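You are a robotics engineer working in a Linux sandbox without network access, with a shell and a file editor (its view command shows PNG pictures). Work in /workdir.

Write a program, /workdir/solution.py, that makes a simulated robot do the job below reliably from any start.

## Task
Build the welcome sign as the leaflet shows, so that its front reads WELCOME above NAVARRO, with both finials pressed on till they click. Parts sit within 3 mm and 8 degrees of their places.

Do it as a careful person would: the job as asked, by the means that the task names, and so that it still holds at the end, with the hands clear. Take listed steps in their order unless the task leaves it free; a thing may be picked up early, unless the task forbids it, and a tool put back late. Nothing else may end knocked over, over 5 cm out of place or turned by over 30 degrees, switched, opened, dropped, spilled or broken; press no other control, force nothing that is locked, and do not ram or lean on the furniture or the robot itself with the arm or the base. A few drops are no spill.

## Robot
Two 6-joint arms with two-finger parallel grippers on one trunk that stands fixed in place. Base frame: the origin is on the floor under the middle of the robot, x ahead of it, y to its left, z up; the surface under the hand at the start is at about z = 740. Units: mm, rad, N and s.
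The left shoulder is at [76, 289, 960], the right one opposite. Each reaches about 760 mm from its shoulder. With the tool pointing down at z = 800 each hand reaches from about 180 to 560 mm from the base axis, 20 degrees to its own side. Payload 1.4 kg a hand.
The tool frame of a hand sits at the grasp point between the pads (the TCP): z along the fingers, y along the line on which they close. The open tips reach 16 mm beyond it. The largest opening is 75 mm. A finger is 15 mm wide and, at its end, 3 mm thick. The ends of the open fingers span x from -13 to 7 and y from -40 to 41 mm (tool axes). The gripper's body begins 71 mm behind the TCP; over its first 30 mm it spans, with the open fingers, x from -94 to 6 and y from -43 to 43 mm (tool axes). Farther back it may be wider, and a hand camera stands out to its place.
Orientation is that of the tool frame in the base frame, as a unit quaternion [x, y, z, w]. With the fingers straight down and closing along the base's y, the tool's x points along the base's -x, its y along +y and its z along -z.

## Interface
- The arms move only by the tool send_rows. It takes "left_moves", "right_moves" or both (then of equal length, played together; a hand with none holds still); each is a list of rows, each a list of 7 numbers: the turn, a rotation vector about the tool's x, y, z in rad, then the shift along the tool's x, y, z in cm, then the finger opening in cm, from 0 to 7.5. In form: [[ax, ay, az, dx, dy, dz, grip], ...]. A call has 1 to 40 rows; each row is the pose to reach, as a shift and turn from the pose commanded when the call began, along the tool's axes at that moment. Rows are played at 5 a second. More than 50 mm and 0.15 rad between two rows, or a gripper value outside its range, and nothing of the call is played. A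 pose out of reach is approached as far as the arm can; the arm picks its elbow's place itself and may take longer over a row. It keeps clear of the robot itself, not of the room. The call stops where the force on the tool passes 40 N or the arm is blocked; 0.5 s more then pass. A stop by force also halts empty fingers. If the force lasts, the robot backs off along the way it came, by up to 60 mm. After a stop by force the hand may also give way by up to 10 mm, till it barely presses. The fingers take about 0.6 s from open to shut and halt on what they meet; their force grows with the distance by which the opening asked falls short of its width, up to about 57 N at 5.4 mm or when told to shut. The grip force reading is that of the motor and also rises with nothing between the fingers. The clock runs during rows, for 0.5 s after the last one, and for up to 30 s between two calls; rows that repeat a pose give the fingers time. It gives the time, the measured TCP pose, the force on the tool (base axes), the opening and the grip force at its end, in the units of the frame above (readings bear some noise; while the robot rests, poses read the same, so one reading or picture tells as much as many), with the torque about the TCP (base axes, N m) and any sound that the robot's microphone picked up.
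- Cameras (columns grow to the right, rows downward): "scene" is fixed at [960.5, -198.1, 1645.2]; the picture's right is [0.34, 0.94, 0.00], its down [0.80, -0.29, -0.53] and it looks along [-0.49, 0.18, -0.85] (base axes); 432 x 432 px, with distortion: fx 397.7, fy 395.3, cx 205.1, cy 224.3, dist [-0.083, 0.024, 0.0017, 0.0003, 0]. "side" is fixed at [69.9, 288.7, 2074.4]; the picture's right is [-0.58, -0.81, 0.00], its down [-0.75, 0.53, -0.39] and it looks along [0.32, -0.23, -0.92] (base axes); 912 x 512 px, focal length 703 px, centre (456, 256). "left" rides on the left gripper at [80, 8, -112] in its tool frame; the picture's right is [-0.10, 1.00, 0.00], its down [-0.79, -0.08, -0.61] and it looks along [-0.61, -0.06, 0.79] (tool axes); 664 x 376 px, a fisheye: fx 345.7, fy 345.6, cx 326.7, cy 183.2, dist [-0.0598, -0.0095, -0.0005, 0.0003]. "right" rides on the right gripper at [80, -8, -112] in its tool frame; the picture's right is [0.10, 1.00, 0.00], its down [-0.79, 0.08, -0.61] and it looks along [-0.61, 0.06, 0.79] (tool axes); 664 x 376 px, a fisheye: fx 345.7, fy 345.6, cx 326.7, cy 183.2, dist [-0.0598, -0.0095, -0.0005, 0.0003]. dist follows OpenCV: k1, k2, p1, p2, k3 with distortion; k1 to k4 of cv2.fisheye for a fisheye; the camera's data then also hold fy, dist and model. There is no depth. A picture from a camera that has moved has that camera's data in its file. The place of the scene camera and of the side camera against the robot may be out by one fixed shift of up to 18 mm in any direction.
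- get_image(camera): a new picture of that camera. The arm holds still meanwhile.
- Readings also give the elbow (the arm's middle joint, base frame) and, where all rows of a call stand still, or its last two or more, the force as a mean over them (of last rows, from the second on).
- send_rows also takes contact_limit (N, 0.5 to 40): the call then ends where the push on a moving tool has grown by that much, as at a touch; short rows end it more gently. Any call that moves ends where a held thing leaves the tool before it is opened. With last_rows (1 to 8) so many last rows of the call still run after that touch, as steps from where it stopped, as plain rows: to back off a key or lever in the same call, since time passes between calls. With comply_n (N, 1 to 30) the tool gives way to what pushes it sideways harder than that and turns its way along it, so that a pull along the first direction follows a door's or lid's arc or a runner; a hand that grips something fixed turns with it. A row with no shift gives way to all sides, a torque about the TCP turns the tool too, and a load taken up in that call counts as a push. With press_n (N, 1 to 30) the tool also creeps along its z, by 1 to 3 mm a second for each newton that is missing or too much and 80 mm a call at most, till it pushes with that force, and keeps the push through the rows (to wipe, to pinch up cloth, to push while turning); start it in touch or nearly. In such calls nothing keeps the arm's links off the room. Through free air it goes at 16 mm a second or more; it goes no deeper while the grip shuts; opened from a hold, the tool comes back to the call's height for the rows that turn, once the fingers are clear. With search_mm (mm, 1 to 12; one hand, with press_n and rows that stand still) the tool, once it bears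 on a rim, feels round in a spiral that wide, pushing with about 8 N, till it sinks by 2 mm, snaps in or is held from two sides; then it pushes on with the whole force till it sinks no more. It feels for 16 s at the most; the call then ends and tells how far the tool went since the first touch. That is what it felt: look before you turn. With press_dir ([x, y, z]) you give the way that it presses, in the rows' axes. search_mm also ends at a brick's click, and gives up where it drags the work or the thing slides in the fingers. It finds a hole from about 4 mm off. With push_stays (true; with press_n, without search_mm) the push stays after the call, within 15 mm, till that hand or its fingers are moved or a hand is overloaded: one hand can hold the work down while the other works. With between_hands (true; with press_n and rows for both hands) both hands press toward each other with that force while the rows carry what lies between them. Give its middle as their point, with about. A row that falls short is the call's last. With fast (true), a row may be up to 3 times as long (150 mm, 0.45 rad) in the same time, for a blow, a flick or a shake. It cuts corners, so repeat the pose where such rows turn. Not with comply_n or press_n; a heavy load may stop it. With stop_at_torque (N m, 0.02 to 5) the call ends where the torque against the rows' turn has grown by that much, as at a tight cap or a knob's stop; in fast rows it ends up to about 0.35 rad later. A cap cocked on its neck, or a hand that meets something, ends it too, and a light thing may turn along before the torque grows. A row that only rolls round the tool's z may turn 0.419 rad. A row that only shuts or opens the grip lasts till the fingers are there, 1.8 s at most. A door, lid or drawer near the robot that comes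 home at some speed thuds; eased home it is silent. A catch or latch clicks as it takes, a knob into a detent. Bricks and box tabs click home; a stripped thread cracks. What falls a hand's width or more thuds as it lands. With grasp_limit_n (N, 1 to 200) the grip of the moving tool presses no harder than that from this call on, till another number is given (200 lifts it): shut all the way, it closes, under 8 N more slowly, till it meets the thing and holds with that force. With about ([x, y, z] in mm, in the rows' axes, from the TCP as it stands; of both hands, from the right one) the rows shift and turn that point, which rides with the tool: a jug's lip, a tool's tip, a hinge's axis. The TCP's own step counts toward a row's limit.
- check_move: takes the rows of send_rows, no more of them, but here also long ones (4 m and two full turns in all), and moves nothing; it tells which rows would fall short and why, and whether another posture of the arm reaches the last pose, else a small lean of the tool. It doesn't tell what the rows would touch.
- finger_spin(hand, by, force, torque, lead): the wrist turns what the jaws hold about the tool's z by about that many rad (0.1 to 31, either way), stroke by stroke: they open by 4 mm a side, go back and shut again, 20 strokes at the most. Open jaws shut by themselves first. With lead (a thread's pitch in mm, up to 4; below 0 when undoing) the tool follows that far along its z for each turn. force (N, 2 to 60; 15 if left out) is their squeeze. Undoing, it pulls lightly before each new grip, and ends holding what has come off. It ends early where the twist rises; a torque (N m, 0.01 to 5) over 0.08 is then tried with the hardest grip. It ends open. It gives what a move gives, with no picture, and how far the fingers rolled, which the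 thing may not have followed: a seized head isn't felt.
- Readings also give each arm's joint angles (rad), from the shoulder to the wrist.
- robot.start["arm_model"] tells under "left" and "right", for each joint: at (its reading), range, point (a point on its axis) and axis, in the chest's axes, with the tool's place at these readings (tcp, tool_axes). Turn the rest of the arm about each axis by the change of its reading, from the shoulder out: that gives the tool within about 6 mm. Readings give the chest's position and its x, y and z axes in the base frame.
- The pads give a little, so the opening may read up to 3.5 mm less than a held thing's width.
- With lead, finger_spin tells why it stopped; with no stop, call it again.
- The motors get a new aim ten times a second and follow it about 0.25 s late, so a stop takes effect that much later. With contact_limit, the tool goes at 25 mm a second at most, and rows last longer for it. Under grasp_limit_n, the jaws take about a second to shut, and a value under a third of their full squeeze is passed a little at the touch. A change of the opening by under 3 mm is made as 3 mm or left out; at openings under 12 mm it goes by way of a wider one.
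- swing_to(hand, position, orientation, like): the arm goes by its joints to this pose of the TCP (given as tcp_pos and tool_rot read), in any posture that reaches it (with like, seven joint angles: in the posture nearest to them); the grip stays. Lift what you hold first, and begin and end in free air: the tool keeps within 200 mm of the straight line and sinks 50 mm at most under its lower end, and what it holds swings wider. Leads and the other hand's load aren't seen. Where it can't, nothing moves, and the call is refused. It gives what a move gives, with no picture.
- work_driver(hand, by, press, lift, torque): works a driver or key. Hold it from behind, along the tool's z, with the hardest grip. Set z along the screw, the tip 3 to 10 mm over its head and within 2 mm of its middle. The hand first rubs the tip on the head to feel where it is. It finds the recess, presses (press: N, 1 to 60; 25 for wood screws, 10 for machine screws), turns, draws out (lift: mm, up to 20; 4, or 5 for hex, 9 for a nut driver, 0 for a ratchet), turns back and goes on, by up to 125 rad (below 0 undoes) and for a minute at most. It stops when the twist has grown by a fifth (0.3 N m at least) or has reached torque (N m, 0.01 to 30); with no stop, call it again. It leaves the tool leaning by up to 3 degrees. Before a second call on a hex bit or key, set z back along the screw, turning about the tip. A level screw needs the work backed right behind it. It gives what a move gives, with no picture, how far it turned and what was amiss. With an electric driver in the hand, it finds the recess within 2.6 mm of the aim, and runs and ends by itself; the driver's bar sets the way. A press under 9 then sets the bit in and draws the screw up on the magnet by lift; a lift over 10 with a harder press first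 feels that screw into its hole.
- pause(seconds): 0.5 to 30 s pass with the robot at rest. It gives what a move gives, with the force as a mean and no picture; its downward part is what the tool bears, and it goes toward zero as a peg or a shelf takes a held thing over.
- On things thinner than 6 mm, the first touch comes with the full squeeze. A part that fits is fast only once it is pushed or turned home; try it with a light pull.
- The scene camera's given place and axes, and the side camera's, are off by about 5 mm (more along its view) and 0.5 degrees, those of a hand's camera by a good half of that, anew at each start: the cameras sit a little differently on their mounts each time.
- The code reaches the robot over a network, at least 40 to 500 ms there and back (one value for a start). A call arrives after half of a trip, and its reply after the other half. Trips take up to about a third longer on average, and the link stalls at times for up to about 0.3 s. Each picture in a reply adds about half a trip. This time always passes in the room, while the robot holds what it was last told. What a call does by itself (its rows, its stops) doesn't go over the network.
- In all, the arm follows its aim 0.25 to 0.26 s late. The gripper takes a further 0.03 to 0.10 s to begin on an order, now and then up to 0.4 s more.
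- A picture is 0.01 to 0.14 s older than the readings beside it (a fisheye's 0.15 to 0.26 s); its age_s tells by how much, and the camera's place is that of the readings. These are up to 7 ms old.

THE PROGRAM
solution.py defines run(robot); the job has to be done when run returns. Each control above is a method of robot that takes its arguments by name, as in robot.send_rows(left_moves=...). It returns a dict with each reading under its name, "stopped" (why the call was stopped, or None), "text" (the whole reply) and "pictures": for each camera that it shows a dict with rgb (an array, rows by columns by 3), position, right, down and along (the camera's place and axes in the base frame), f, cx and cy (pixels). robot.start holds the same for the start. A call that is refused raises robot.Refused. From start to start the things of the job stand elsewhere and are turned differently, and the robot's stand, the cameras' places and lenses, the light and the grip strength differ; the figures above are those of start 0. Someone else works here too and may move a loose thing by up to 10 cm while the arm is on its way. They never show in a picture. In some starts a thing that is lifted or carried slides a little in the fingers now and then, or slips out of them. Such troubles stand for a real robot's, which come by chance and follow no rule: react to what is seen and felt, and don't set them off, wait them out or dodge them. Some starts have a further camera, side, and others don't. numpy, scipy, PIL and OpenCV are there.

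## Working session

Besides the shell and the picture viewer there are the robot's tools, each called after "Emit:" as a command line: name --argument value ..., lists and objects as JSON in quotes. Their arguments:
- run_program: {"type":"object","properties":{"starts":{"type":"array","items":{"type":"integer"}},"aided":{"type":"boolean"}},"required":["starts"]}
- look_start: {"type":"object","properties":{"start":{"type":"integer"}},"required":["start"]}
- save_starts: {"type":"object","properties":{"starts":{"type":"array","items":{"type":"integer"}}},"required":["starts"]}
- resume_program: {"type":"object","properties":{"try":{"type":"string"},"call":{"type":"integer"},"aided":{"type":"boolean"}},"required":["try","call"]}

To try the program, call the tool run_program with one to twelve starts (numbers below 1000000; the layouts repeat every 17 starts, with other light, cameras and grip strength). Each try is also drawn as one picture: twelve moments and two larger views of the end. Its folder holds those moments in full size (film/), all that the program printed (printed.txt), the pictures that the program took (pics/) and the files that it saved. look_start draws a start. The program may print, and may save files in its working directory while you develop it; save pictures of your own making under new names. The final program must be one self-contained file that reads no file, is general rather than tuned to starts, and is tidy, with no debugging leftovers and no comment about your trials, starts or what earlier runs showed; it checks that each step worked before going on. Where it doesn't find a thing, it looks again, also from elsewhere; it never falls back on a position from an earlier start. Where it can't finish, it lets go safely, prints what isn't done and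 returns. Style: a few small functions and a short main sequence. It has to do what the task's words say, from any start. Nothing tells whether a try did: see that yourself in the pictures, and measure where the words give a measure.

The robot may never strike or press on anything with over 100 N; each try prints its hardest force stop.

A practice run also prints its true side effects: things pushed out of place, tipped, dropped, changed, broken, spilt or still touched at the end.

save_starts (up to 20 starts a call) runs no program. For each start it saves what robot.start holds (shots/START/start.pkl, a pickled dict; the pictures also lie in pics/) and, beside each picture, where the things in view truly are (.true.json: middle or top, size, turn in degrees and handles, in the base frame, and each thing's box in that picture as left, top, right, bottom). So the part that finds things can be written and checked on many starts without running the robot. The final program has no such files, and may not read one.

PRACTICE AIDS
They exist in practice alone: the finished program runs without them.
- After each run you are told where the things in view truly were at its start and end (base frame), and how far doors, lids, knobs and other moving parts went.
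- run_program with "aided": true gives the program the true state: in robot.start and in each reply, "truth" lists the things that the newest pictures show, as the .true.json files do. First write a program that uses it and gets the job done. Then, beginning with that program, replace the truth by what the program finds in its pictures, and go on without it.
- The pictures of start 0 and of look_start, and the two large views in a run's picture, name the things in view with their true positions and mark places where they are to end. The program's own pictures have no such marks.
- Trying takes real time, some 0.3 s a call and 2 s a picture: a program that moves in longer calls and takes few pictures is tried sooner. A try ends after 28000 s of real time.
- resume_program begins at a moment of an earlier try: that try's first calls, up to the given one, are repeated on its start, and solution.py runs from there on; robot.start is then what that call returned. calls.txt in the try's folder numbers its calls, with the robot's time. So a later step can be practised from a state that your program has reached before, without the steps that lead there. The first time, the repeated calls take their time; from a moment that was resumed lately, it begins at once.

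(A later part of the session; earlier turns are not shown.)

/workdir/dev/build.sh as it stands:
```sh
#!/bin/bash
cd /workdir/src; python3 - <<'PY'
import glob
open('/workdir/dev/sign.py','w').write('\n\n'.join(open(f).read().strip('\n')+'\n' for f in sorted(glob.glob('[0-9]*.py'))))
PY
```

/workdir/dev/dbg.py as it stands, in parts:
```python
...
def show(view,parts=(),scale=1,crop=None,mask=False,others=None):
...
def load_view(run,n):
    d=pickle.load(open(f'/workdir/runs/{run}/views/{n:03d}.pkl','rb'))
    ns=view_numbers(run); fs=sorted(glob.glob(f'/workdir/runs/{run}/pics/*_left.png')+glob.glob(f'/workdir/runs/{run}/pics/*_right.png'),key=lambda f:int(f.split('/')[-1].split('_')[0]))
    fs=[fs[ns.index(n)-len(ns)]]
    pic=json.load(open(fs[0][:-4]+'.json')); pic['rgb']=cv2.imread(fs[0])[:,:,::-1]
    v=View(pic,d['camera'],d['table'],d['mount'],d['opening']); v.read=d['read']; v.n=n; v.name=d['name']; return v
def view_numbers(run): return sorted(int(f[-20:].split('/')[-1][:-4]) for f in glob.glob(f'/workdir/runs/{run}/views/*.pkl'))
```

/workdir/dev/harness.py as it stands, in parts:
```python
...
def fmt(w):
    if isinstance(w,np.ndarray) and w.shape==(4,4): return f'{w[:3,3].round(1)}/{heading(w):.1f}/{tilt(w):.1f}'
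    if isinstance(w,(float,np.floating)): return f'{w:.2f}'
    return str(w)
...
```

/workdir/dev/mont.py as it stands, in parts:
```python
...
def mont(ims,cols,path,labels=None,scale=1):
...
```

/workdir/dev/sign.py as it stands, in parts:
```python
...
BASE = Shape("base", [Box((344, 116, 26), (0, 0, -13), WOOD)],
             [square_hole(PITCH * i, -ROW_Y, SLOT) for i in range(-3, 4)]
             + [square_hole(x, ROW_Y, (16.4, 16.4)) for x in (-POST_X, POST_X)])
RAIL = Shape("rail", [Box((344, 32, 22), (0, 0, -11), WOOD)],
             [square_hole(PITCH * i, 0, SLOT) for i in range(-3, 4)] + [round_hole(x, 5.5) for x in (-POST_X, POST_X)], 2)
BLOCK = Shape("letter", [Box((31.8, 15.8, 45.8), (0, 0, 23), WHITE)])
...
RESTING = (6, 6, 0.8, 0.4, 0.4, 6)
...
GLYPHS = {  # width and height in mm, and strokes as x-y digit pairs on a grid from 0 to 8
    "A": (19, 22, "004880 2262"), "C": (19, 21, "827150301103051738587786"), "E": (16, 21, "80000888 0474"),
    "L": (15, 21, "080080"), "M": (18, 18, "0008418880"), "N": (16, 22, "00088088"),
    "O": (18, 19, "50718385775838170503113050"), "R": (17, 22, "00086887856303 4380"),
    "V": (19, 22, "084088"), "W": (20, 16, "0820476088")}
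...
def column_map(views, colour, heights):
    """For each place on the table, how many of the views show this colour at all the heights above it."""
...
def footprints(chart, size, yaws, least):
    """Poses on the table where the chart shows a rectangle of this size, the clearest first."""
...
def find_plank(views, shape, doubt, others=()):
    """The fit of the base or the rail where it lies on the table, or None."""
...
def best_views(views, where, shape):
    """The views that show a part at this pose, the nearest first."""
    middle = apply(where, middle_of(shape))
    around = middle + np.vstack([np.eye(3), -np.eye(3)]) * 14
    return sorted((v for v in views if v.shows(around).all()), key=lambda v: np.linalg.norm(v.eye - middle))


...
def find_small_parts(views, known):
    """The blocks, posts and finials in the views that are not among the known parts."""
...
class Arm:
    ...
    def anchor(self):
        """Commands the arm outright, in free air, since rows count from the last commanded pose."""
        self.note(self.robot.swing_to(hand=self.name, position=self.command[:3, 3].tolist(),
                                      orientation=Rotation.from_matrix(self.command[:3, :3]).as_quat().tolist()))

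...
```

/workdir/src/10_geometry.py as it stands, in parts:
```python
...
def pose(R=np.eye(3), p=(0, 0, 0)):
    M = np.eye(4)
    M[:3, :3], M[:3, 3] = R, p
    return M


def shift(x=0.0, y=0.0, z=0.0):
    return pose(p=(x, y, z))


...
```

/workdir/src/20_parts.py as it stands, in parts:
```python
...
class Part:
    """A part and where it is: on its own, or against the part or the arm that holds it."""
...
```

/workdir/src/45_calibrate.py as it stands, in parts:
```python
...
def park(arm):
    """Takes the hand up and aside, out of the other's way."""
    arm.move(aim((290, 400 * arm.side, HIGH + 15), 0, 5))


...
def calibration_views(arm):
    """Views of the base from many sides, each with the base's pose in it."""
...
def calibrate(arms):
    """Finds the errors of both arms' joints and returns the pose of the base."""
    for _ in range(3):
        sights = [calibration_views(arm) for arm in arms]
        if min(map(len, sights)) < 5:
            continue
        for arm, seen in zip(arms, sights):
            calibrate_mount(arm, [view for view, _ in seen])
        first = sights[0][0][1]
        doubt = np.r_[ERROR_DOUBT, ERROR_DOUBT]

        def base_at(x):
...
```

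Emit:
run_program --starts '[0,1,3,4,5,6]'

```text
start 0: the program ran to its end; ended at 95 s after 78 calls; force stops 0; side effects: none; picture: runs/013_start0/film.png
truly, at the start (base frame, mm): sign base middle [576.0, 4.0, 753.0], turned -97.0 degrees; sign post middle [619.0, 319.0, 808.0], turned -104.0 degrees; sign post middle [602.0, 251.0, 808.0], turned -104.0 degrees; letter rail middle [365.0, -38.0, 751.0], turned -82.0 degrees; letter block middle [603.0, -322.0, 763.0], turned -83.0 degrees; letter block middle [514.0, 339.0, 763.0], turned -91.0 degrees; letter block middle [373.0, -401.0, 763.0], turned -73.0 degrees; letter block middle [320.0, 264.0, 763.0], turned -58.0 degrees; letter block middle [454.0, -175.0, 763.0], turned -63.0 degrees; letter block middle [503.0, 218.0, 763.0], turned -69.0 degrees; letter block middle [463.0, -269.0, 763.0], turned -80.0 degrees; letter block middle [464.0, 428.0, 763.0], turned -89.0 degrees; letter block middle [513.0, -247.0, 763.0], turned -61.0 degrees; letter block middle [375.0, 314.0, 763.0], turned -112.0 degrees; letter block middle [495.0, 284.0, 763.0], turned -103.0 degrees; letter block middle [583.0, -238.0, 763.0], turned -108.0 degrees
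truly, at the end (base frame, mm): sign base middle [576.0, 4.0, 753.0], turned -97.0 degrees; sign post middle [619.0, 319.0, 808.0], turned -104.0 degrees; sign post middle [602.0, 251.0, 808.0], turned -104.0 degrees; letter rail middle [365.0, -38.0, 751.0], turned -82.0 degrees; letter block middle [603.0, -322.0, 763.0], turned -83.0 degrees; letter block middle [514.0, 339.0, 763.0], turned -91.0 degrees; letter block middle [373.0, -401.0, 763.0], turned -73.0 degrees; letter block middle [320.0, 264.0, 763.0], turned -58.0 degrees; letter block middle [454.0, -175.0, 763.0], turned -63.0 degrees; letter block middle [503.0, 218.0, 763.0], turned -69.0 degrees; letter block middle [463.0, -269.0, 763.0], turned -80.0 degrees; letter block middle [464.0, 428.0, 763.0], turned -89.0 degrees; letter block middle [513.0, -247.0, 763.0], turned -61.0 degrees; letter block middle [375.0, 314.0, 763.0], turned -112.0 degrees; letter block middle [495.0, 284.0, 763.0], turned -103.0 degrees; letter block middle [583.0, -238.0, 763.0], turned -108.0 degrees
[48 58s] calibration 10 10 [0.44 0.31 0.58 0.06 0.05 0.09] [1.21 1.37 2.21 0.19 0.14 0.2 ] [-0.41 -0.41  0.57 -0.74  1.81  0.05] [ 0.12 -0.03  0.31  2.48 -0.17  0.82]
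[48 58s] base [572.9   6.2 766. ]/-97.0/0.0
[48 58s] saved cal
[78 95s] saved surv

start 1: the program ran to its end; ended at 136 s after 124 calls; force stops 0; side effects: none; picture: runs/013_start1/film.png
truly, at the start (base frame, mm): sign base middle [529.0, 46.0, 753.0], turned -99.0 degrees; sign post middle [614.0, 416.0, 808.0], turned -90.0 degrees; sign post middle [614.0, 346.0, 808.0], turned -90.0 degrees; letter rail middle [382.0, 47.0, 751.0], turned -90.0 degrees; letter block middle [566.0, -339.0, 763.0], turned -112.0 degrees; letter block middle [530.0, 390.0, 763.0], turned -101.0 degrees; letter block middle [377.0, -264.0, 763.0], turned -71.0 degrees; letter block middle [405.0, 404.0, 763.0], turned -80.0 degrees; letter block middle [650.0, -85.0, 763.0], turned -64.0 degrees; letter block middle [618.0, 266.0, 763.0], turned -115.0 degrees; letter block middle [479.0, -226.0, 763.0], turned -105.0 degrees; letter block middle [484.0, 355.0, 763.0], turned -59.0 degrees; letter block middle [459.0, -300.0, 763.0], turned -62.0 degrees; letter block middle [320.0, 376.0, 763.0], turned -97.0 degrees; letter block middle [508.0, 272.0, 763.0], turned -93.0 degrees; letter block middle [649.0, -222.0, 763.0], turned -134.0 degrees
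truly, at the end (base frame, mm): sign base middle [529.0, 46.0, 753.0], turned -99.0 degrees; sign post middle [614.0, 416.0, 808.0], turned -90.0 degrees; sign post middle [614.0, 346.0, 808.0], turned -90.0 degrees; letter rail middle [382.0, 47.0, 751.0], turned -90.0 degrees; letter block middle [566.0, -339.0, 763.0], turned -112.0 degrees; letter block middle [530.0, 390.0, 763.0], turned -101.0 degrees; letter block middle [377.0, -264.0, 763.0], turned -71.0 degrees; letter block middle [405.0, 404.0, 763.0], turned -80.0 degrees; letter block middle [650.0, -85.0, 763.0], turned -64.0 degrees; letter block middle [618.0, 266.0, 763.0], turned -115.0 degrees; letter block middle [479.0, -226.0, 763.0], turned -105.0 degrees; letter block middle [484.0, 355.0, 763.0], turned -59.0 degrees; letter block middle [459.0, -300.0, 763.0], turned -62.0 degrees; letter block middle [320.0, 376.0, 763.0], turned -97.0 degrees; letter block middle [508.0, 272.0, 763.0], turned -93.0 degrees; letter block middle [649.0, -222.0, 763.0], turned -134.0 degrees
rad)'}
[46] send_rows stopped=None {'right hand out of reach, approached as far as the arm can': 'row 1 (row 1: the arm would meet the other arm; short by 32.0 mm and 0.122 rad)'}
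[48] send_rows stopped=None {'right hand out of reach, approached as far as the arm can': 'row 1 (row 1: the arm would meet the other arm; short by 21.0 mm and 0.14 rad)'}
[69] send_rows stopped=None {'left hand out of reach, approached as far as the arm can': 'row 8 (row 8: the arm would meet the other arm; short by 15.0 mm and 0.07 rad)'}
[71] send_rows stopped=None {'left hand out of reach, approached as far as the arm can': 'row 1 (row 1: the arm would meet the other arm; short by 24.0 mm and 0.105 rad)'}
[74] send_rows stopped=None {'right hand out of reach, approached as far as the arm can': 'row 3 (row 3: the arm would meet the other arm; short by 21.0 mm and 0.035 rad)'}
[76] send_rows stopped=None {'right hand out of reach, approached as far as the arm can': 'row 1 (row 1: the arm would meet the other arm; short by 37.0 mm and 0.07 rad)'}
[78] send_rows stopped=None {'right hand out of reach, approached as far as the arm can': 'row 1 (row 1: the arm would meet the other arm; short by 39.0 mm and 0.07 rad)'}
[80] send_rows stopped=None {'right hand out of reach, approached as far as the arm can': 'row 1 (row 1: the arm would meet the other arm; short by 27.0 mm and 0.122 rad)'}
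[82] send_rows stopped=None {'right hand out of reach, approached as far as the arm can': 'row 1 (row 1: the arm would meet the other arm; short by 25.0 mm and 0.122 rad)'}
[84] send_rows stopped=None {'right hand out of reach, approached as far as the arm can': 'row 1 (row 1: the arm would meet the other arm; short by 22.0 mm and 0.122 rad)'}
[86] send_rows stopped=None {'right hand out of reach, approached as far as the arm can': 'row 1 (row 1: the arm would meet the other arm; short by 37.0 mm and 0.07 rad)'}
[88] send_rows stopped=None {'right hand out of reach, approached as far as the arm can': 'row 1 (row 1: the arm would meet the other arm; short by 27.0 mm and 0.105 rad)'}
[90] send_rows stopped=None {'right hand out of reach, approached as far as the arm can': 'row 1 (row 1: the arm would meet the other arm; short by 3.0 mm and 0.105 rad)'}
[94 97s] calibration 10 10 [0.12 0.2  0.14 0.05 0.04 0.03] [1.26 1.23 2.24 0.22 0.16 0.18] [ 0.09 -0.06  0.18 -1.6  -0.85 -0.67] [-0.26 -0.42  0.46  0.85 -0.5   1.13]
[94 97s] base [531.8  42.5 766. ]/-99.4/0.0
[94 97s] saved cal
[124 136s] saved surv

start 3: the program ran to its end; ended at 107 s after 78 calls; force stops 0; side effects: none; picture: runs/013_start3/film.png
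truly, at the start (base frame, mm): sign base middle [518.0, -51.0, 753.0], turned -94.0 degrees; sign post middle [567.0, 251.0, 808.0], turned -97.0 degrees; sign post middle [558.0, 182.0, 808.0], turned -97.0 degrees; letter rail middle [337.0, -97.0, 751.0], turned -102.0 degrees; letter block middle [583.0, -372.0, 763.0], turned -100.0 degrees; letter block middle [434.0, 279.0, 763.0], turned -109.0 degrees; letter block middle [330.0, -460.0, 763.0], turned -110.0 degrees; letter block middle [275.0, 141.0, 763.0], turned -55.0 degrees; letter block middle [428.0, -291.0, 763.0], turned -78.0 degrees; letter block middle [437.0, 197.0, 763.0], turned -86.0 degrees; letter block middle [258.0, -282.0, 763.0], turned -74.0 degrees; letter block middle [374.0, 379.0, 763.0], turned -117.0 degrees; letter block middle [398.0, -348.0, 763.0], turned -90.0 degrees; letter block middle [297.0, 307.0, 763.0], turned -105.0 degrees; letter block middle [485.0, 236.0, 763.0], turned -66.0 degrees; letter block middle [526.0, -309.0, 763.0], turned -122.0 degrees
truly, at the end (base frame, mm): sign base middle [518.0, -51.0, 753.0], turned -94.0 degrees; sign post middle [567.0, 251.0, 808.0], turned -97.0 degrees; sign post middle [558.0, 182.0, 808.0], turned -97.0 degrees; letter rail middle [337.0, -97.0, 751.0], turned -102.0 degrees; letter block middle [583.0, -372.0, 763.0], turned -100.0 degrees; letter block middle [434.0, 279.0, 763.0], turned -109.0 degrees; letter block middle [330.0, -460.0, 763.0], turned -110.0 degrees; letter block middle [275.0, 141.0, 763.0], turned -55.0 degrees; letter block middle [428.0, -291.0, 763.0], turned -78.0 degrees; letter block middle [437.0, 197.0, 763.0], turned -86.0 degrees; letter block middle [258.0, -282.0, 763.0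], turned -74.0 degrees; letter block middle [374.0, 379.0, 763.0], turned -117.0 degrees; letter block middle [398.0, -348.0, 763.0], turned -90.0 degrees; letter block middle [297.0, 307.0, 763.0], turned -105.0 degrees; letter block middle [485.0, 236.0, 763.0], turned -66.0 degrees; letter block middle [526.0, -309.0, 763.0], turned -122.0 degrees
[48 67s] calibration 10 10 [0.59 0.49 0.85 0.09 0.06 0.13] [1.66 1.11 2.35 0.21 0.17 0.35] [-0.13 -0.24  0.6   1.24  0.77  0.19] [-0.   -0.08  0.62  2.04 -0.19 -0.36]
[48 67s] base [510.3 -51.4 766. ]/-93.8/0.0
[48 67s] saved cal
[78 107s] saved surv

start 4: the program ran to its end; ended at 96 s after 74 calls; force stops 0; side effects: none; picture: runs/013_start4/film.png
truly, at the start (base frame, mm): sign base middle [425.0, -18.0, 753.0], turned -93.0 degrees; sign post middle [585.0, 338.0, 808.0], turned -86.0 degrees; sign post middle [590.0, 268.0, 808.0], turned -86.0 degrees; letter rail middle [297.0, -21.0, 751.0], turned -94.0 degrees; letter block middle [304.0, -343.0, 763.0], turned -89.0 degrees; letter block middle [485.0, 238.0, 763.0], turned -127.0 degrees; letter block middle [225.0, -257.0, 763.0], turned -74.0 degrees; letter block middle [380.0, 276.0, 763.0], turned -86.0 degrees; letter block middle [557.0, -255.0, 763.0], turned -88.0 degrees; letter block middle [440.0, 224.0, 763.0], turned -78.0 degrees; letter block middle [430.0, -245.0, 763.0], turned -109.0 degrees; letter block middle [426.0, 348.0, 763.0], turned -118.0 degrees; letter block middle [479.0, -278.0, 763.0], turned -80.0 degrees; letter block middle [271.0, 289.0, 763.0], turned -83.0 degrees; letter block middle [554.0, 184.0, 763.0], turned -67.0 degrees; letter block middle [445.0, -329.0, 763.0], turned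 -94.0 degrees
truly, at the end (base frame, mm): sign base middle [425.0, -18.0, 753.0], turned -93.0 degrees; sign post middle [585.0, 338.0, 808.0], turned -86.0 degrees; sign post middle [590.0, 268.0, 808.0], turned -86.0 degrees; letter rail middle [297.0, -21.0, 751.0], turned -94.0 degrees; letter block middle [304.0, -343.0, 763.0], turned -89.0 degrees; letter block middle [485.0, 238.0, 763.0], turned -127.0 degrees; letter block middle [225.0, -257.0, 763.0], turned -74.0 degrees; letter block middle [380.0, 276.0, 763.0], turned -86.0 degrees; letter block middle [557.0, -255.0, 763.0], turned -88.0 degrees; letter block middle [440.0, 224.0, 763.0], turned -78.0 degrees; letter block middle [430.0, -245.0, 763.0], turned -109.0 degrees; letter block middle [426.0, 348.0, 763.0], turned -118.0 degrees; letter block middle [479.0, -278.0, 763.0], turned -80.0 degrees; letter block middle [271.0, 289.0, 763.0], turned -83.0 degrees; letter block middle [554.0, 184.0, 763.0], turned -67.0 degrees; letter block middle [445.0, -329.0, 763.0], turned -94.0 degrees
[48 60s] calibration 10 10 [0.53 0.34 0.78 0.1  0.1  0.17] [2.16 1.26 4.48 0.24 0.4  0.36] [ 0.22  0.15  0.5  -3.57  1.29 -1.37] [-0.76  0.19  0.57  0.76  0.97  1.13]
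[48 60s] base [430.5 -16.8 766. ]/-92.7/0.0
[48 60s] saved cal
[63 82s] none 390 -200
[71 90s] none 220 -200
[74 96s] saved surv

start 5: the program ran to its end; ended at 98 s after 78 calls; force stops 0; side effects: none; picture: runs/013_start5/film.png
truly, at the start (base frame, mm): sign base middle [559.0, 114.0, 753.0], turned -92.0 degrees; sign post middle [758.0, 407.0, 808.0], turned -61.0 degrees; sign post middle [792.0, 346.0, 808.0], turned -61.0 degrees; letter rail middle [418.0, 37.0, 751.0], turned -74.0 degrees; letter block middle [529.0, -286.0, 763.0], turned -56.0 degrees; letter block middle [611.0, 392.0, 763.0], turned -78.0 degrees; letter block middle [531.0, -341.0, 763.0], turned -105.0 degrees; letter block middle [469.0, 286.0, 763.0], turned -94.0 degrees; letter block middle [532.0, -153.0, 763.0], turned -78.0 degrees; letter block middle [663.0, 295.0, 763.0], turned -75.0 degrees; letter block middle [443.0, -182.0, 763.0], turned -103.0 degrees; letter block middle [452.0, 422.0, 763.0], turned -90.0 degrees; letter block middle [450.0, -237.0, 763.0], turned -76.0 degrees; letter block middle [480.0, 476.0, 763.0], turned -81.0 degrees; letter block middle [444.0, 363.0, 763.0], turned -85.0 degrees; letter block middle [654.0, -155.0, 763.0], turned -126.0 degrees
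truly, at the end (base frame, mm): sign base middle [559.0, 114.0, 753.0], turned -92.0 degrees; sign post middle [758.0, 407.0, 808.0], turned -61.0 degrees; sign post middle [792.0, 346.0, 808.0], turned -61.0 degrees; letter rail middle [418.0, 37.0, 751.0], turned -74.0 degrees; letter block middle [529.0, -286.0, 763.0], turned -56.0 degrees; letter block middle [611.0, 392.0, 763.0], turned -78.0 degrees; letter block middle [531.0, -341.0, 763.0], turned -105.0 degrees; letter block middle [469.0, 286.0, 763.0], turned -94.0 degrees; letter block middle [532.0, -153.0, 763.0], turned -78.0 degrees; letter block middle [663.0, 295.0, 763.0], turned -75.0 degrees; letter block middle [443.0, -182.0, 763.0], turned -103.0 degrees; letter block middle [452.0, 422.0, 763.0], turned -90.0 degrees; letter block middle [450.0, -237.0, 763.0], turned -76.0 degrees; letter block middle [480.0, 476.0, 763.0], turned -81.0 degrees; letter block middle [444.0, 363.0, 763.0], turned -85.0 degrees; letter block middle [654.0, -155.0, 763.0], turned -126.0 degrees
[48 60s] calibration 10 10 [0.7  0.5  0.79 0.09 0.12 0.15] [1.76 1.97 6.   0.48 1.09 0.51] [ 0.41 -0.14  0.38 -2.37 -1.45 -1.08] [-0.74 -0.31  1.13  0.39  0.11  4.98]
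[48 60s] base [564.3 110.9 766. ]/-92.2/0.0
[48 60s] saved cal
[78 98s] saved surv

start 6: the program ran to its end; ended at 114 s after 78 calls; force stops 0; side effects: none; picture: runs/013_start6/film.png
truly, at the start (base frame, mm): sign base middle [534.0, 100.0, 753.0], turned -80.0 degrees; sign post middle [706.0, 401.0, 808.0], turned -65.0 degrees; sign post middle [735.0, 338.0, 808.0], turned -65.0 degrees; letter rail middle [369.0, 12.0, 751.0], turned -95.0 degrees; letter block middle [606.0, -282.0, 763.0], turned -58.0 degrees; letter block middle [598.0, 350.0, 763.0], turned -59.0 degrees; letter block middle [476.0, -289.0, 763.0], turned -82.0 degrees; letter block middle [301.0, 385.0, 763.0], turned -101.0 degrees; letter block middle [482.0, -133.0, 763.0], turned -80.0 degrees; letter block middle [539.0, 326.0, 763.0], turned -53.0 degrees; letter block middle [565.0, -184.0, 763.0], turned -102.0 degrees; letter block middle [601.0, 458.0, 763.0], turned -124.0 degrees; letter block middle [432.0, -264.0, 763.0], turned -96.0 degrees; letter block middle [444.0, 486.0, 763.0], turned -63.0 degrees; letter block middle [510.0, 385.0, 763.0], turned -105.0 degrees; letter block middle [566.0, -116.0, 763.0], turned -120.0 degrees
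truly, at the end (base frame, mm): sign base middle [534.0, 100.0, 753.0], turned -80.0 degrees; sign post middle [706.0, 401.0, 808.0], turned -65.0 degrees; sign post middle [735.0, 338.0, 808.0], turned -65.0 degrees; letter rail middle [369.0, 12.0, 751.0], turned -95.0 degrees; letter block middle [606.0, -282.0, 763.0], turned -58.0 degrees; letter block middle [598.0, 350.0, 763.0], turned -59.0 degrees; letter block middle [476.0, -289.0, 763.0], turned -82.0 degrees; letter block middle [301.0, 385.0, 763.0], turned -101.0 degrees; letter block middle [482.0, -133.0, 763.0], turned -80.0 degrees; letter block middle [539.0, 326.0, 763.0], turned -53.0 degrees; letter block middle [565.0, -184.0, 763.0], turned -102.0 degrees; letter block middle [601.0, 458.0, 763.0], turned -124.0 degrees; letter block middle [432.0, -264.0, 763.0], turned -96.0 degrees; letter block middle [444.0, 486.0, 763.0], turned -63.0 degrees; letter block middle [510.0, 385.0, 763.0], turned -105.0 degrees; letter block middle [566.0, -116.0, 763.0], turned -120.0 degrees
[48 72s] calibration 10 10 [0.67 0.7  0.97 0.1  0.06 0.11] [1.83 2.8  7.35 0.66 0.87 0.35] [0.37 0.06 0.97 1.   0.4  1.64] [-0.04 -0.3   0.65 -1.86  1.3   1.67]
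[48 72s] base [533.2 105.9 766. ]/-79.6/0.0
[48 72s] saved cal
[78 114s] saved surv
```

```bash
cd /workdir && cut -c1-220 runs/013_start1/printed.txt | head -12; head -30 runs/013_start1/calls.txt | cut -c1-160; python3 - <<'EOF'
import pickle
for k in range(17):
    s=pickle.load(open(f'/workdir/shots/{k}/start.pkl','rb'))
    print(k,s['left_tcp_pos'],s['right_tcp_pos'],list(s['pictures']))
EOF
```

```text
[23] send_rows stopped=None {'left hand out of reach, approached as far as the arm can': 'row 8 (row 8: the arm would meet the other arm; short by 14.0 mm and 0.052 rad)'}
[25] send_rows stopped=None {'left hand out of reach, approached as far as the arm can': 'row 1 (row 1: the arm would meet the other arm; short by 24.0 mm and 0.105 rad)'}
[26] send_rows stopped=None {'right hand out of reach, approached as far as the arm can': 'row 1 (row 1: the arm would meet the other arm; short by 11.0 mm and 0.035 rad)'}
[28] send_rows stopped=None {'right hand out of reach, approached as far as the arm can': 'row 1 (row 1: the arm would meet the other arm; short by 36.0 mm and 0.105 rad)'}
[30] send_rows stopped=None {'right hand out of reach, approached as far as the arm can': 'row 1 (row 1: the arm would meet the other arm; short by 36.0 mm and 0.122 rad)'}
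[32] send_rows stopped=None {'right hand out of reach, approached as far as the arm can': 'row 1 (row 1: the arm would meet the other arm; short by 45.0 mm and 0.105 rad)'}
[34] send_rows stopped=None {'right hand out of reach, approached as far as the arm can': 'row 1 (row 1: the arm would meet the other arm; short by 42.0 mm and 0.087 rad)'}
[36] send_rows stopped=None {'right hand out of reach, approached as far as the arm can': 'row 1 (row 1: the arm would meet the other arm; short by 42.0 mm and 0.07 rad)'}
[38] send_rows stopped=None {'right hand out of reach, approached as far as the arm can': 'row 1 (row 1: the arm would meet the other arm; short by 19.0 mm and 0.122 rad)'}
[40] send_rows stopped=None {'right hand out of reach, approached as far as the arm can': 'row 1 (row 1: the arm would meet the other arm; short by 25.0 mm and 0.14 rad)'}
[42] send_rows stopped=None {'right hand out of reach, approached as far as the arm can': 'row 1 (row 1: the arm would meet the other arm; short by 23.0 mm and 0.122 rad)'}
[44] send_rows stopped=None {'right hand out of reach, approached as far as the arm can': 'row 1 (row 1: the arm would meet the other arm; short by 24.0 mm and 0.14 rad)'}
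1 0.8 s swing_to
2 1.6 s swing_to
3 5.2 s send_rows
4 5.2 s get_image
5 7.9 s send_rows
6 8.0 s get_image
7 9.9 s send_rows
8 9.9 s get_image
9 12.0 s send_rows
10 12.1 s get_image
11 14.9 s send_rows
12 15.0 s get_image
13 17.2 s send_rows
14 17.3 s get_image
15 19.6 s send_rows
16 19.6 s get_image
17 21.5 s send_rows
18 21.6 s get_image
19 23.2 s send_rows
20 23.3 s get_image
21 25.3 s send_rows
22 25.4 s get_image
23 27.8 s send_rows
24 27.8 s get_image
25 28.7 s send_rows
26 29.5 s send_rows
27 29.5 s get_image
28 31.2 s send_rows
29 31.3 s get_image
30 32.9 s send_rows
0 [322.1, 91.8, 963.1] [330.7, -215.3, 963.9] ['scene', 'right', 'left', 'side']
1 [282.6, 432.7, 1003.5] [300.6, -144.0, 1026.1] ['scene', 'right', 'left', 'side']
2 [283.1, 431.1, 962.9] [346.1, -188.6, 963.3] ['scene', 'right', 'left', 'side']
3 [301.8, 394.0, 961.6] [280.8, -277.3, 1002.9] ['scene', 'right', 'left', 'side']
4 [296.4, 403.1, 959.8] [294.9, -262.5, 963.6] ['scene', 'right', 'left', 'side']
5 [268.8, 456.5, 963.0] [256.6, -471.1, 990.8] ['scene', 'right', 'left', 'side']
6 [269.8, 451.8, 961.5] [253.4, -473.9, 1014.6] ['scene', 'right', 'left', 'side']
7 [280.2, 439.2, 962.3] [289.7, -165.3, 1005.3] ['scene', 'right', 'left', 'side']
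8 [282.7, 432.9, 1010.5] [319.6, -230.4, 1008.3] ['scene', 'right', 'left', 'side']
9 [282.3, 429.7, 959.4] [329.1, -218.4, 963.9] ['scene', 'right', 'left', 'side']
10 [300.6, 146.3, 963.8] [352.6, -176.5, 963.1] ['scene', 'right', 'left', 'side']
11 [272.3, 0.3, 986.8] [313.2, -241.6, 963.8] ['scene', 'right', 'left', 'side']
12 [293.0, 412.4, 963.0] [297.5, -259.8, 986.7] ['scene', 'right', 'left', 'side']
13 [268.1, 451.6, 987.1] [286.6, -171.5, 1022.1] ['scene', 'right', 'left', 'side']
14 [274.6, 447.3, 961.7] [247.5, -478.5, 962.5] ['scene', 'right', 'left', 'side']
15 [297.9, 399.9, 959.4] [311.9, -241.2, 963.7] ['scene', 'right', 'left', 'side']
16 [292.7, 414.8, 961.7] [219.9, -501.8, 1013.7] ['scene', 'right', 'left', 'side']
```

```bash
cd /workdir
python3 - <<'EOF'
p='/workdir/src/45_calibrate.py'; s=open(p).read()
s=s.replace('''    for _ in range(3):
        sights = [calibration_views(arm) for arm in arms]''','''    for arm in arms:
        arm.anchor()
        park(arm)
    for _ in range(3):
        sights = [calibration_views(arm) for arm in arms]''')
open(p,'w').write(s)
EOF
dev/build.sh; cat > dev/t9.py <<'EOF'
from harness import *
import sys
WORD="WELCOMENAVARRO"
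for k in map(int,sys.argv[1:]):
    run=f'013_start{k}'
    n0,(arms,base)=pickle.load(open(f'/workdir/runs/{run}/cal.pkl','rb'))
    views=[load_view(run,n) for n in view_numbers(run) if n>n0]
    t=time.time(); B=Part(BASE,base)
    r=find_plank(views,RAIL,RESTING,[B]); t1=time.time()
    known=[B]+([Part(RAIL,r.pose)] if r else [])
    f=find_small_parts(views,known); t2=time.time()
    bl=[p for p in f if p.shape is BLOCK]
    print(k,len(views),'rail',r and fmt(r.pose),f'{t1-t:.1f} {t2-t1:.1f}s',''.join(sorted(list(GLYPHS)[p.scores.argmax()] for p in bl)), len(bl),'minmargin',min(np.diff(np.sort(p.scores))[-1] for p in bl).round(2))
    for p in f:
        if p.shape is not BLOCK: print('   ',p,fmt(p.pose),'r',np.hypot(p.pose[0,3]-60,abs(p.pose[1,3])-300).round())
    pickle.dump(known+f,open(f'/workdir/tmp/parts{k}.pkl','wb'))
EOF
cd dev && python3 t9.py 0 1 3 4 5 6
```

```text
0 14 rail None 1.9 9.3s AACEELMNOORRVW 14 minmargin 0.04
    finial [ 654.9 -296.2  738.5]/-89.9/0.0 r 595.0
    finial [ 625.6 -255.9  739.7]/-91.0/0.1 r 567.0
    post [601.7 253.7 747.5]/166.1/0.3 r 544.0
    post [618.1 320.9 747.8]/-105.7/0.5 r 558.0
    post [ 833.7 -529.6  752.2]/-148.5/0.1 r 807.0
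1 14 rail [569.9  34.8 762.3]/-98.2/0.3 1.8 9.0s AACEELMNOORRW 13 minmargin 0.05
    finial [ 642.8 -323.1  740.9]/-90.9/0.1 r 583.0
    finial [ 752.4 -169.8  741.2]/-130.2/0.0 r 705.0
    post [380.3  92.9 749.9]/-91.4/0.0 r 381.0
    post [380.5  75.9 748.9]/-90.9/0.1 r 391.0
    post [380.2  37.4 749.1]/-91.0/0.0 r 414.0
    post [380.2  52.9 748.6]/-93.4/0.0 r 404.0
3 14 rail None 1.8 9.1s AACEELMNOORRVW 14 minmargin 0.06
    finial [ 643.5 -343.8  740.9]/-89.6/0.0 r 585.0
    finial [ 651.7 -279.2  739.7]/-180.0/0.0 r 592.0
    post [554.6 247.6 747.5]/-157.2/0.0 r 497.0
    post [548.3 180.6 748.2]/-99.3/0.2 r 503.0
4 12 rail None 1.7 9.3s AACEEMNOORRV 12 minmargin 0.04
    finial [ 499.4 -354.6  740.2]/-89.8/0.0 r 443.0
    finial [ 537.9 -163.5  739.4]/-140.6/0.0 r 497.0
    post [585.5 262.5 748.4]/-142.8/0.1 r 527.0
    post [591.7 342.7 746.9]/-84.6/0.5 r 533.0
    post [ 721.9 -604.   749.5]/-128.5/0.0 r 728.0
5 14 rail None 1.8 10.6s AACEELMNOORRVW 14 minmargin 0.13
    finial [ 654.5 -241.5  740.3]/179.9/0.0 r 597.0
    post [762.1 404.8 750.2]/-148.0/0.0 r 710.0
6 14 rail None 2.1 10.8s AACEELMNOORRVW 14 minmargin 0.11
    finial [ 560.1 -230.2  739.9]/-90.3/0.0 r 505.0
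    finial [ 613.7 -154.6  740.7]/-159.5/0.0 r 572.0
    post [699.7 406.  750.7]/-152.9/0.1 r 648.0
    post [732.  343.7 749.1]/-158.1/0.2 r 673.0
```

```bash
cd /workdir/dev && cat > t10.py <<'EOF'
from harness import *
import sys
k=int(sys.argv[1]); run=f'013_start{k}'
n0,(arms,base)=pickle.load(open(f'/workdir/runs/{run}/cal.pkl','rb'))
views=[load_view(run,n) for n in view_numbers(run) if n>n0]
parts=pickle.load(open(f'/workdir/tmp/parts{k}.pkl','rb'))
mont([show(v,parts) for v in views],3,'/workdir/tmp/a.png',[v.n for v in views],0.8)
EOF
python3 t10.py 5
```

```text
(no output)
```

View /workdir/tmp/a.png

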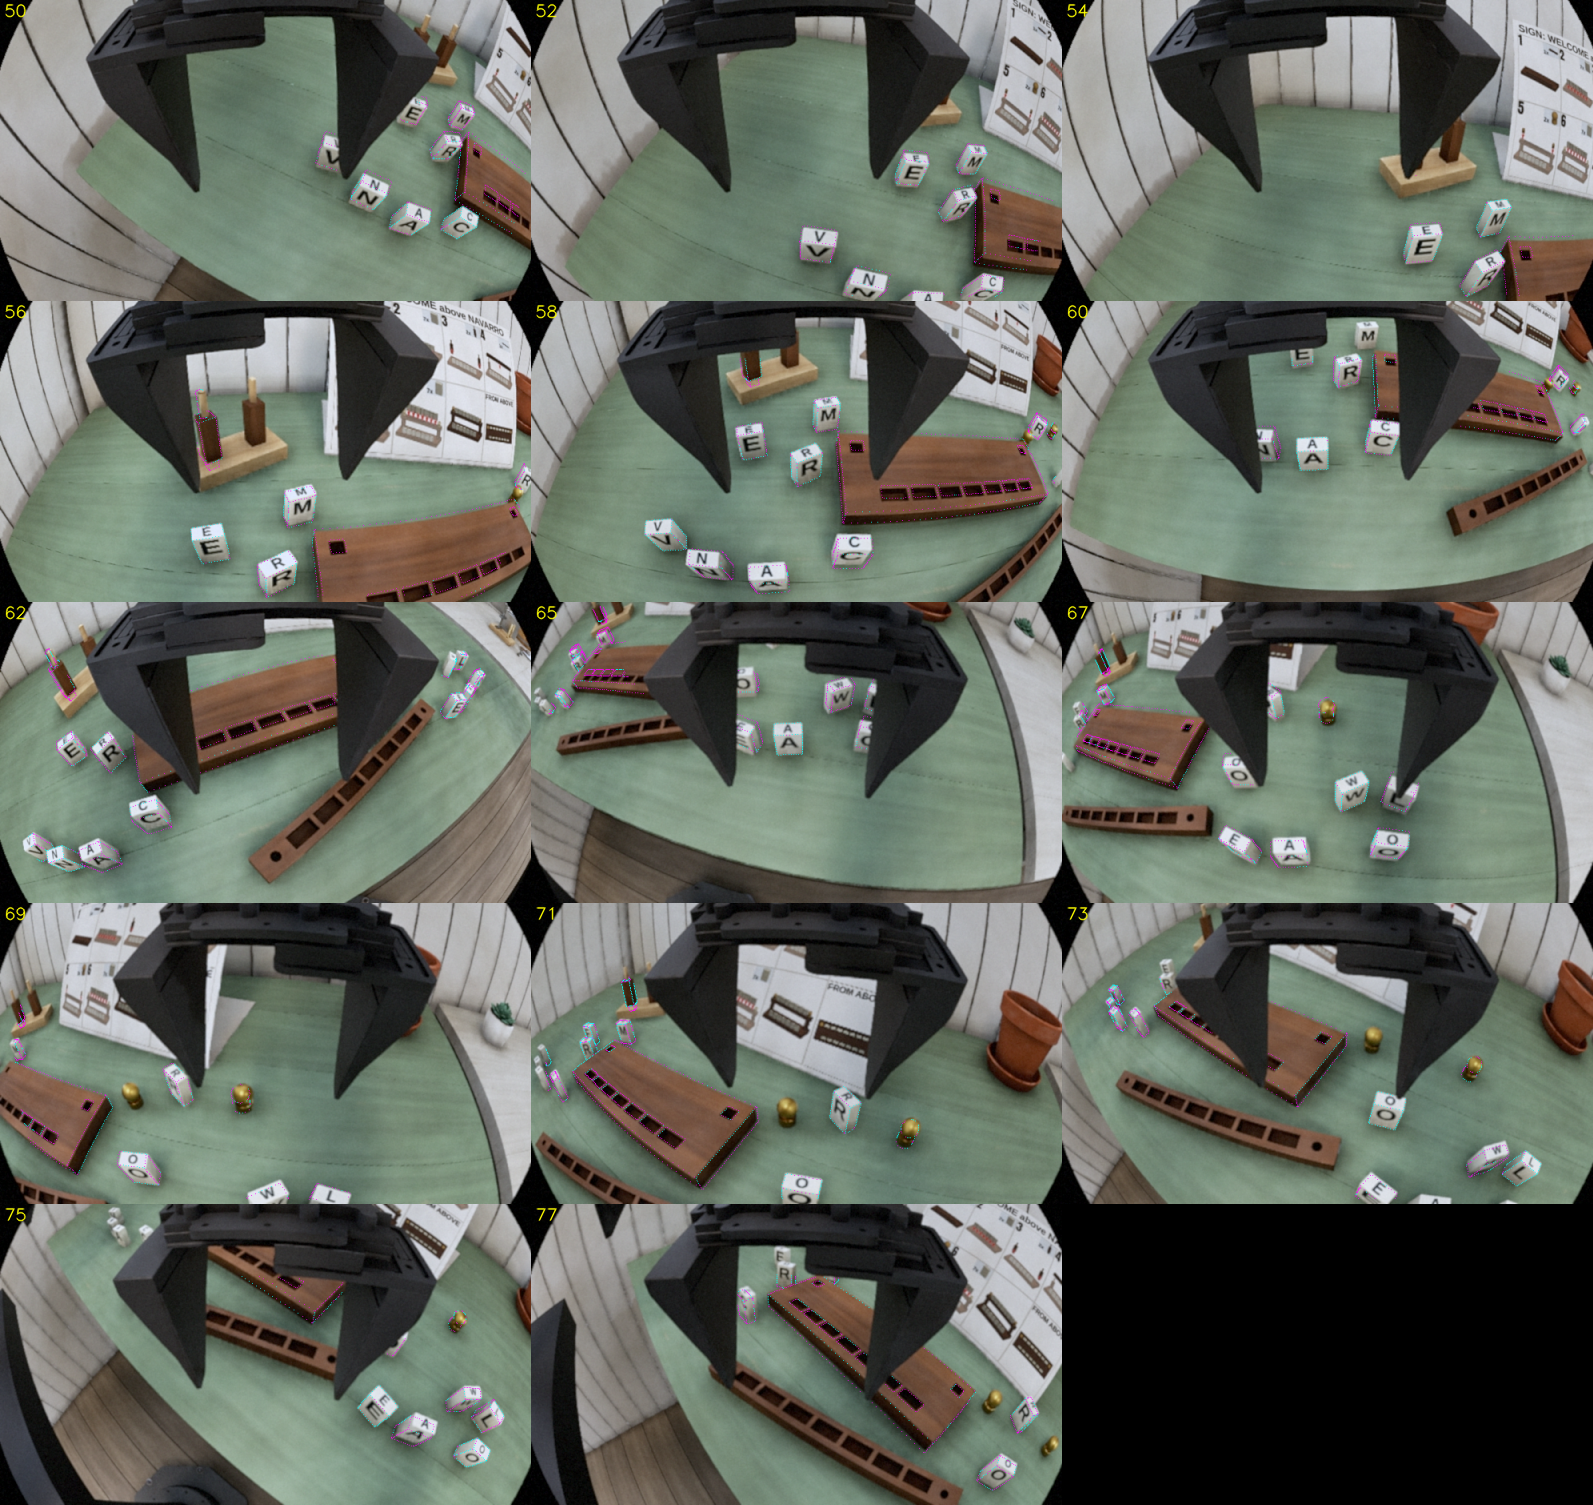

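```bash
cd /workdir/dev && cat > t11.py <<'EOF'
from harness import *
import sys
k=int(sys.argv[1]); run=f'013_start{k}'
n0,(arms,base)=pickle.load(open(f'/workdir/runs/{run}/cal.pkl','rb'))
views=[load_view(run,n) for n in view_numbers(run) if n>n0]
ims=[]
for shape, colour, heights, size, foot in ((FINIAL, BRASS, [8, 29], (22, 22), 0),(POST, WOOD, [40, 60, 80], (26, 26), 9)):
    chart=column_map(views,colour,heights); ims.append((np.clip(chart,0,1)*255).astype(np.uint8).T[::-1,::-1])
    for spot in footprints(chart,size,np.arange(-180,0,10),0.15)[:7]:
        spot=spot@shift(z=foot)
        fits=[Fit([v],shape,spot,(6,6,2,.5,.5,15),[Part(HOLDER,spot@shift(z=-foot))] if foot else []) for v in best_views(views,spot,shape)[:3]]
        print(shape.name,fmt(spot),[(f.views[0].n,round(float(f.share),2),f.count) for f in fits])
for c,h in ((GREEN,[0]),(WHITE,[0])): ims.append((np.clip(column_map(views,c,h),0,1)*255).astype(np.uint8).T[::-1,::-1])
mont(ims,2,'/workdir/tmp/a.png')
EOF
python3 t11.py 5
```

```text
finial [ 652. -244.  740.]/-180.0/0.0 [(69, 0.55, 42), (71, 0.67, 43), (73, 0.56, 43)]
finial [628. -96. 740.]/-90.0/0.0 [(71, 0.54, 41), (69, 0.42, 33), (73, 0.49, 41)]
finial [ 408. -680.  740.]/-140.0/0.0 []
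finial [844. 412. 740.]/-100.0/0.0 [(56, 0.3, 44), (69, 0.17, 48), (67, 0.06, 48)]
finial [132. -24. 740.]/-140.0/0.0 []
finial [898. 354. 740.]/-140.0/0.0 [(56, 0.09, 35), (69, 0.0, 51), (67, 0.0, 54)]
finial [210. 594. 740.]/-140.0/0.0 [(77, 0.0, 43)]
post [778. 406. 749.]/-160.0/0.0 [(56, 0.81, 144), (71, 0.8, 91), (67, 0.64, 90)]
post [814. 342. 749.]/-180.0/0.0 [(56, 0.66, 125), (69, 0.65, 122), (67, 0.69, 128)]
post [784. 340. 749.]/-90.0/0.0 [(56, 0.76, 128), (54, 0.78, 77), (69, 0.64, 125)]
post [748. 398. 749.]/-160.0/0.0 [(56, 0.8, 147), (62, 0.8, 109), (71, 0.79, 110)]
post [ 898. -520.  749.]/-140.0/0.0 [(71, 0.44, 166)]
post [ 832. -384.  749.]/-180.0/0.0 [(71, 0.38, 146), (73, 0.37, 147)]
post [ 794. -448.  749.]/-150.0/0.0 [(71, 0.26, 163), (73, 0.39, 98)]
```

View /workdir/tmp/a.png

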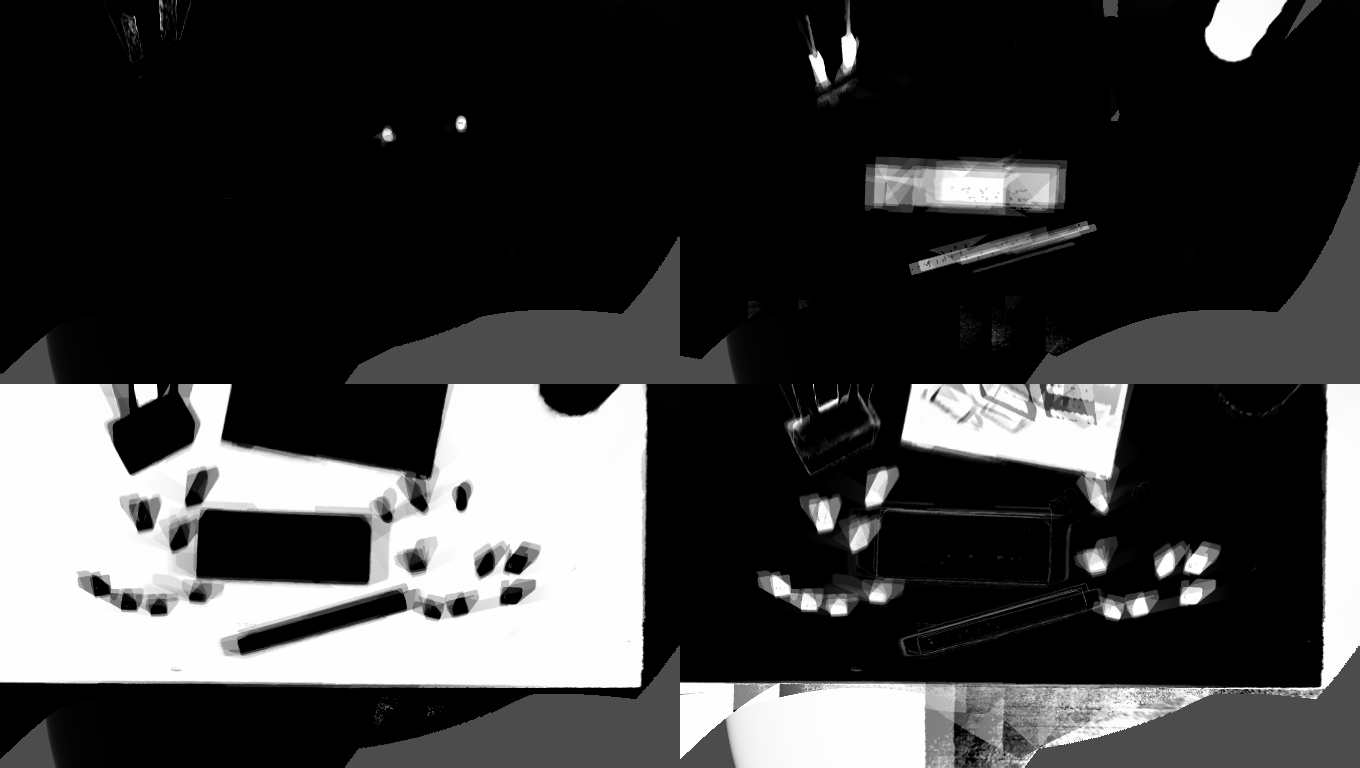

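```bash
cd /workdir/dev && cat > t12.py <<'EOF'
from harness import *
ims=[]
for run,ns in (('013_start5',[69,71,73]),('009_start11',[93,95,97])):
    views=[load_view(run,n) for n in ns]
    for spot in footprints(column_map(views,BRASS,[8,29]),(22,22),[0],0.4)[:2]:
        for v in views:
            f=Fit([v],FINIAL,spot,(6,6,2,.5,.5,0))
            if f.count<20: continue
            s=5 if run[:3]=='013' else 3
            ims.append(np.vstack([show(v,[],s,(f.pose[:3,3]+[0,0,18],200,230)),show(v,[Part(FINIAL,f.pose)],s,(f.pose[:3,3]+[0,0,18],200,230))])); print(v.n,fmt(f.pose),round(f.share,2),f.count)
mont(ims,6,'/workdir/tmp/a.png')
EOF
python3 t12.py
```

```text
69 [ 653.2 -244.5  739.8]/-0.0/0.0 0.55 42
71 [ 654.4 -241.5  740.3]/-0.0/0.0 0.66 47
73 [ 656.  -243.   740.5]/0.0/0.0 0.54 41
69 [630.5 -99.2 740.3]/0.0/0.0 0.48 33
71 [630.  -96.9 739.7]/-0.0/0.1 0.7 40
73 [629.8 -96.6 740.1]/-0.0/0.0 0.46 41
93 [ 576.4 -327.3  740.5]/-0.0/0.0 0.63 49
97 [ 569.3 -325.   739.9]/-0.0/0.0 0.56 32
93 [ 606.  -253.2  740.6]/0.0/0.0 0.63 35
95 [ 603.3 -255.2  739.9]/-0.0/0.0 0.64 42
97 [ 603.6 -250.3  740.4]/-0.0/0.0 0.69 45
```

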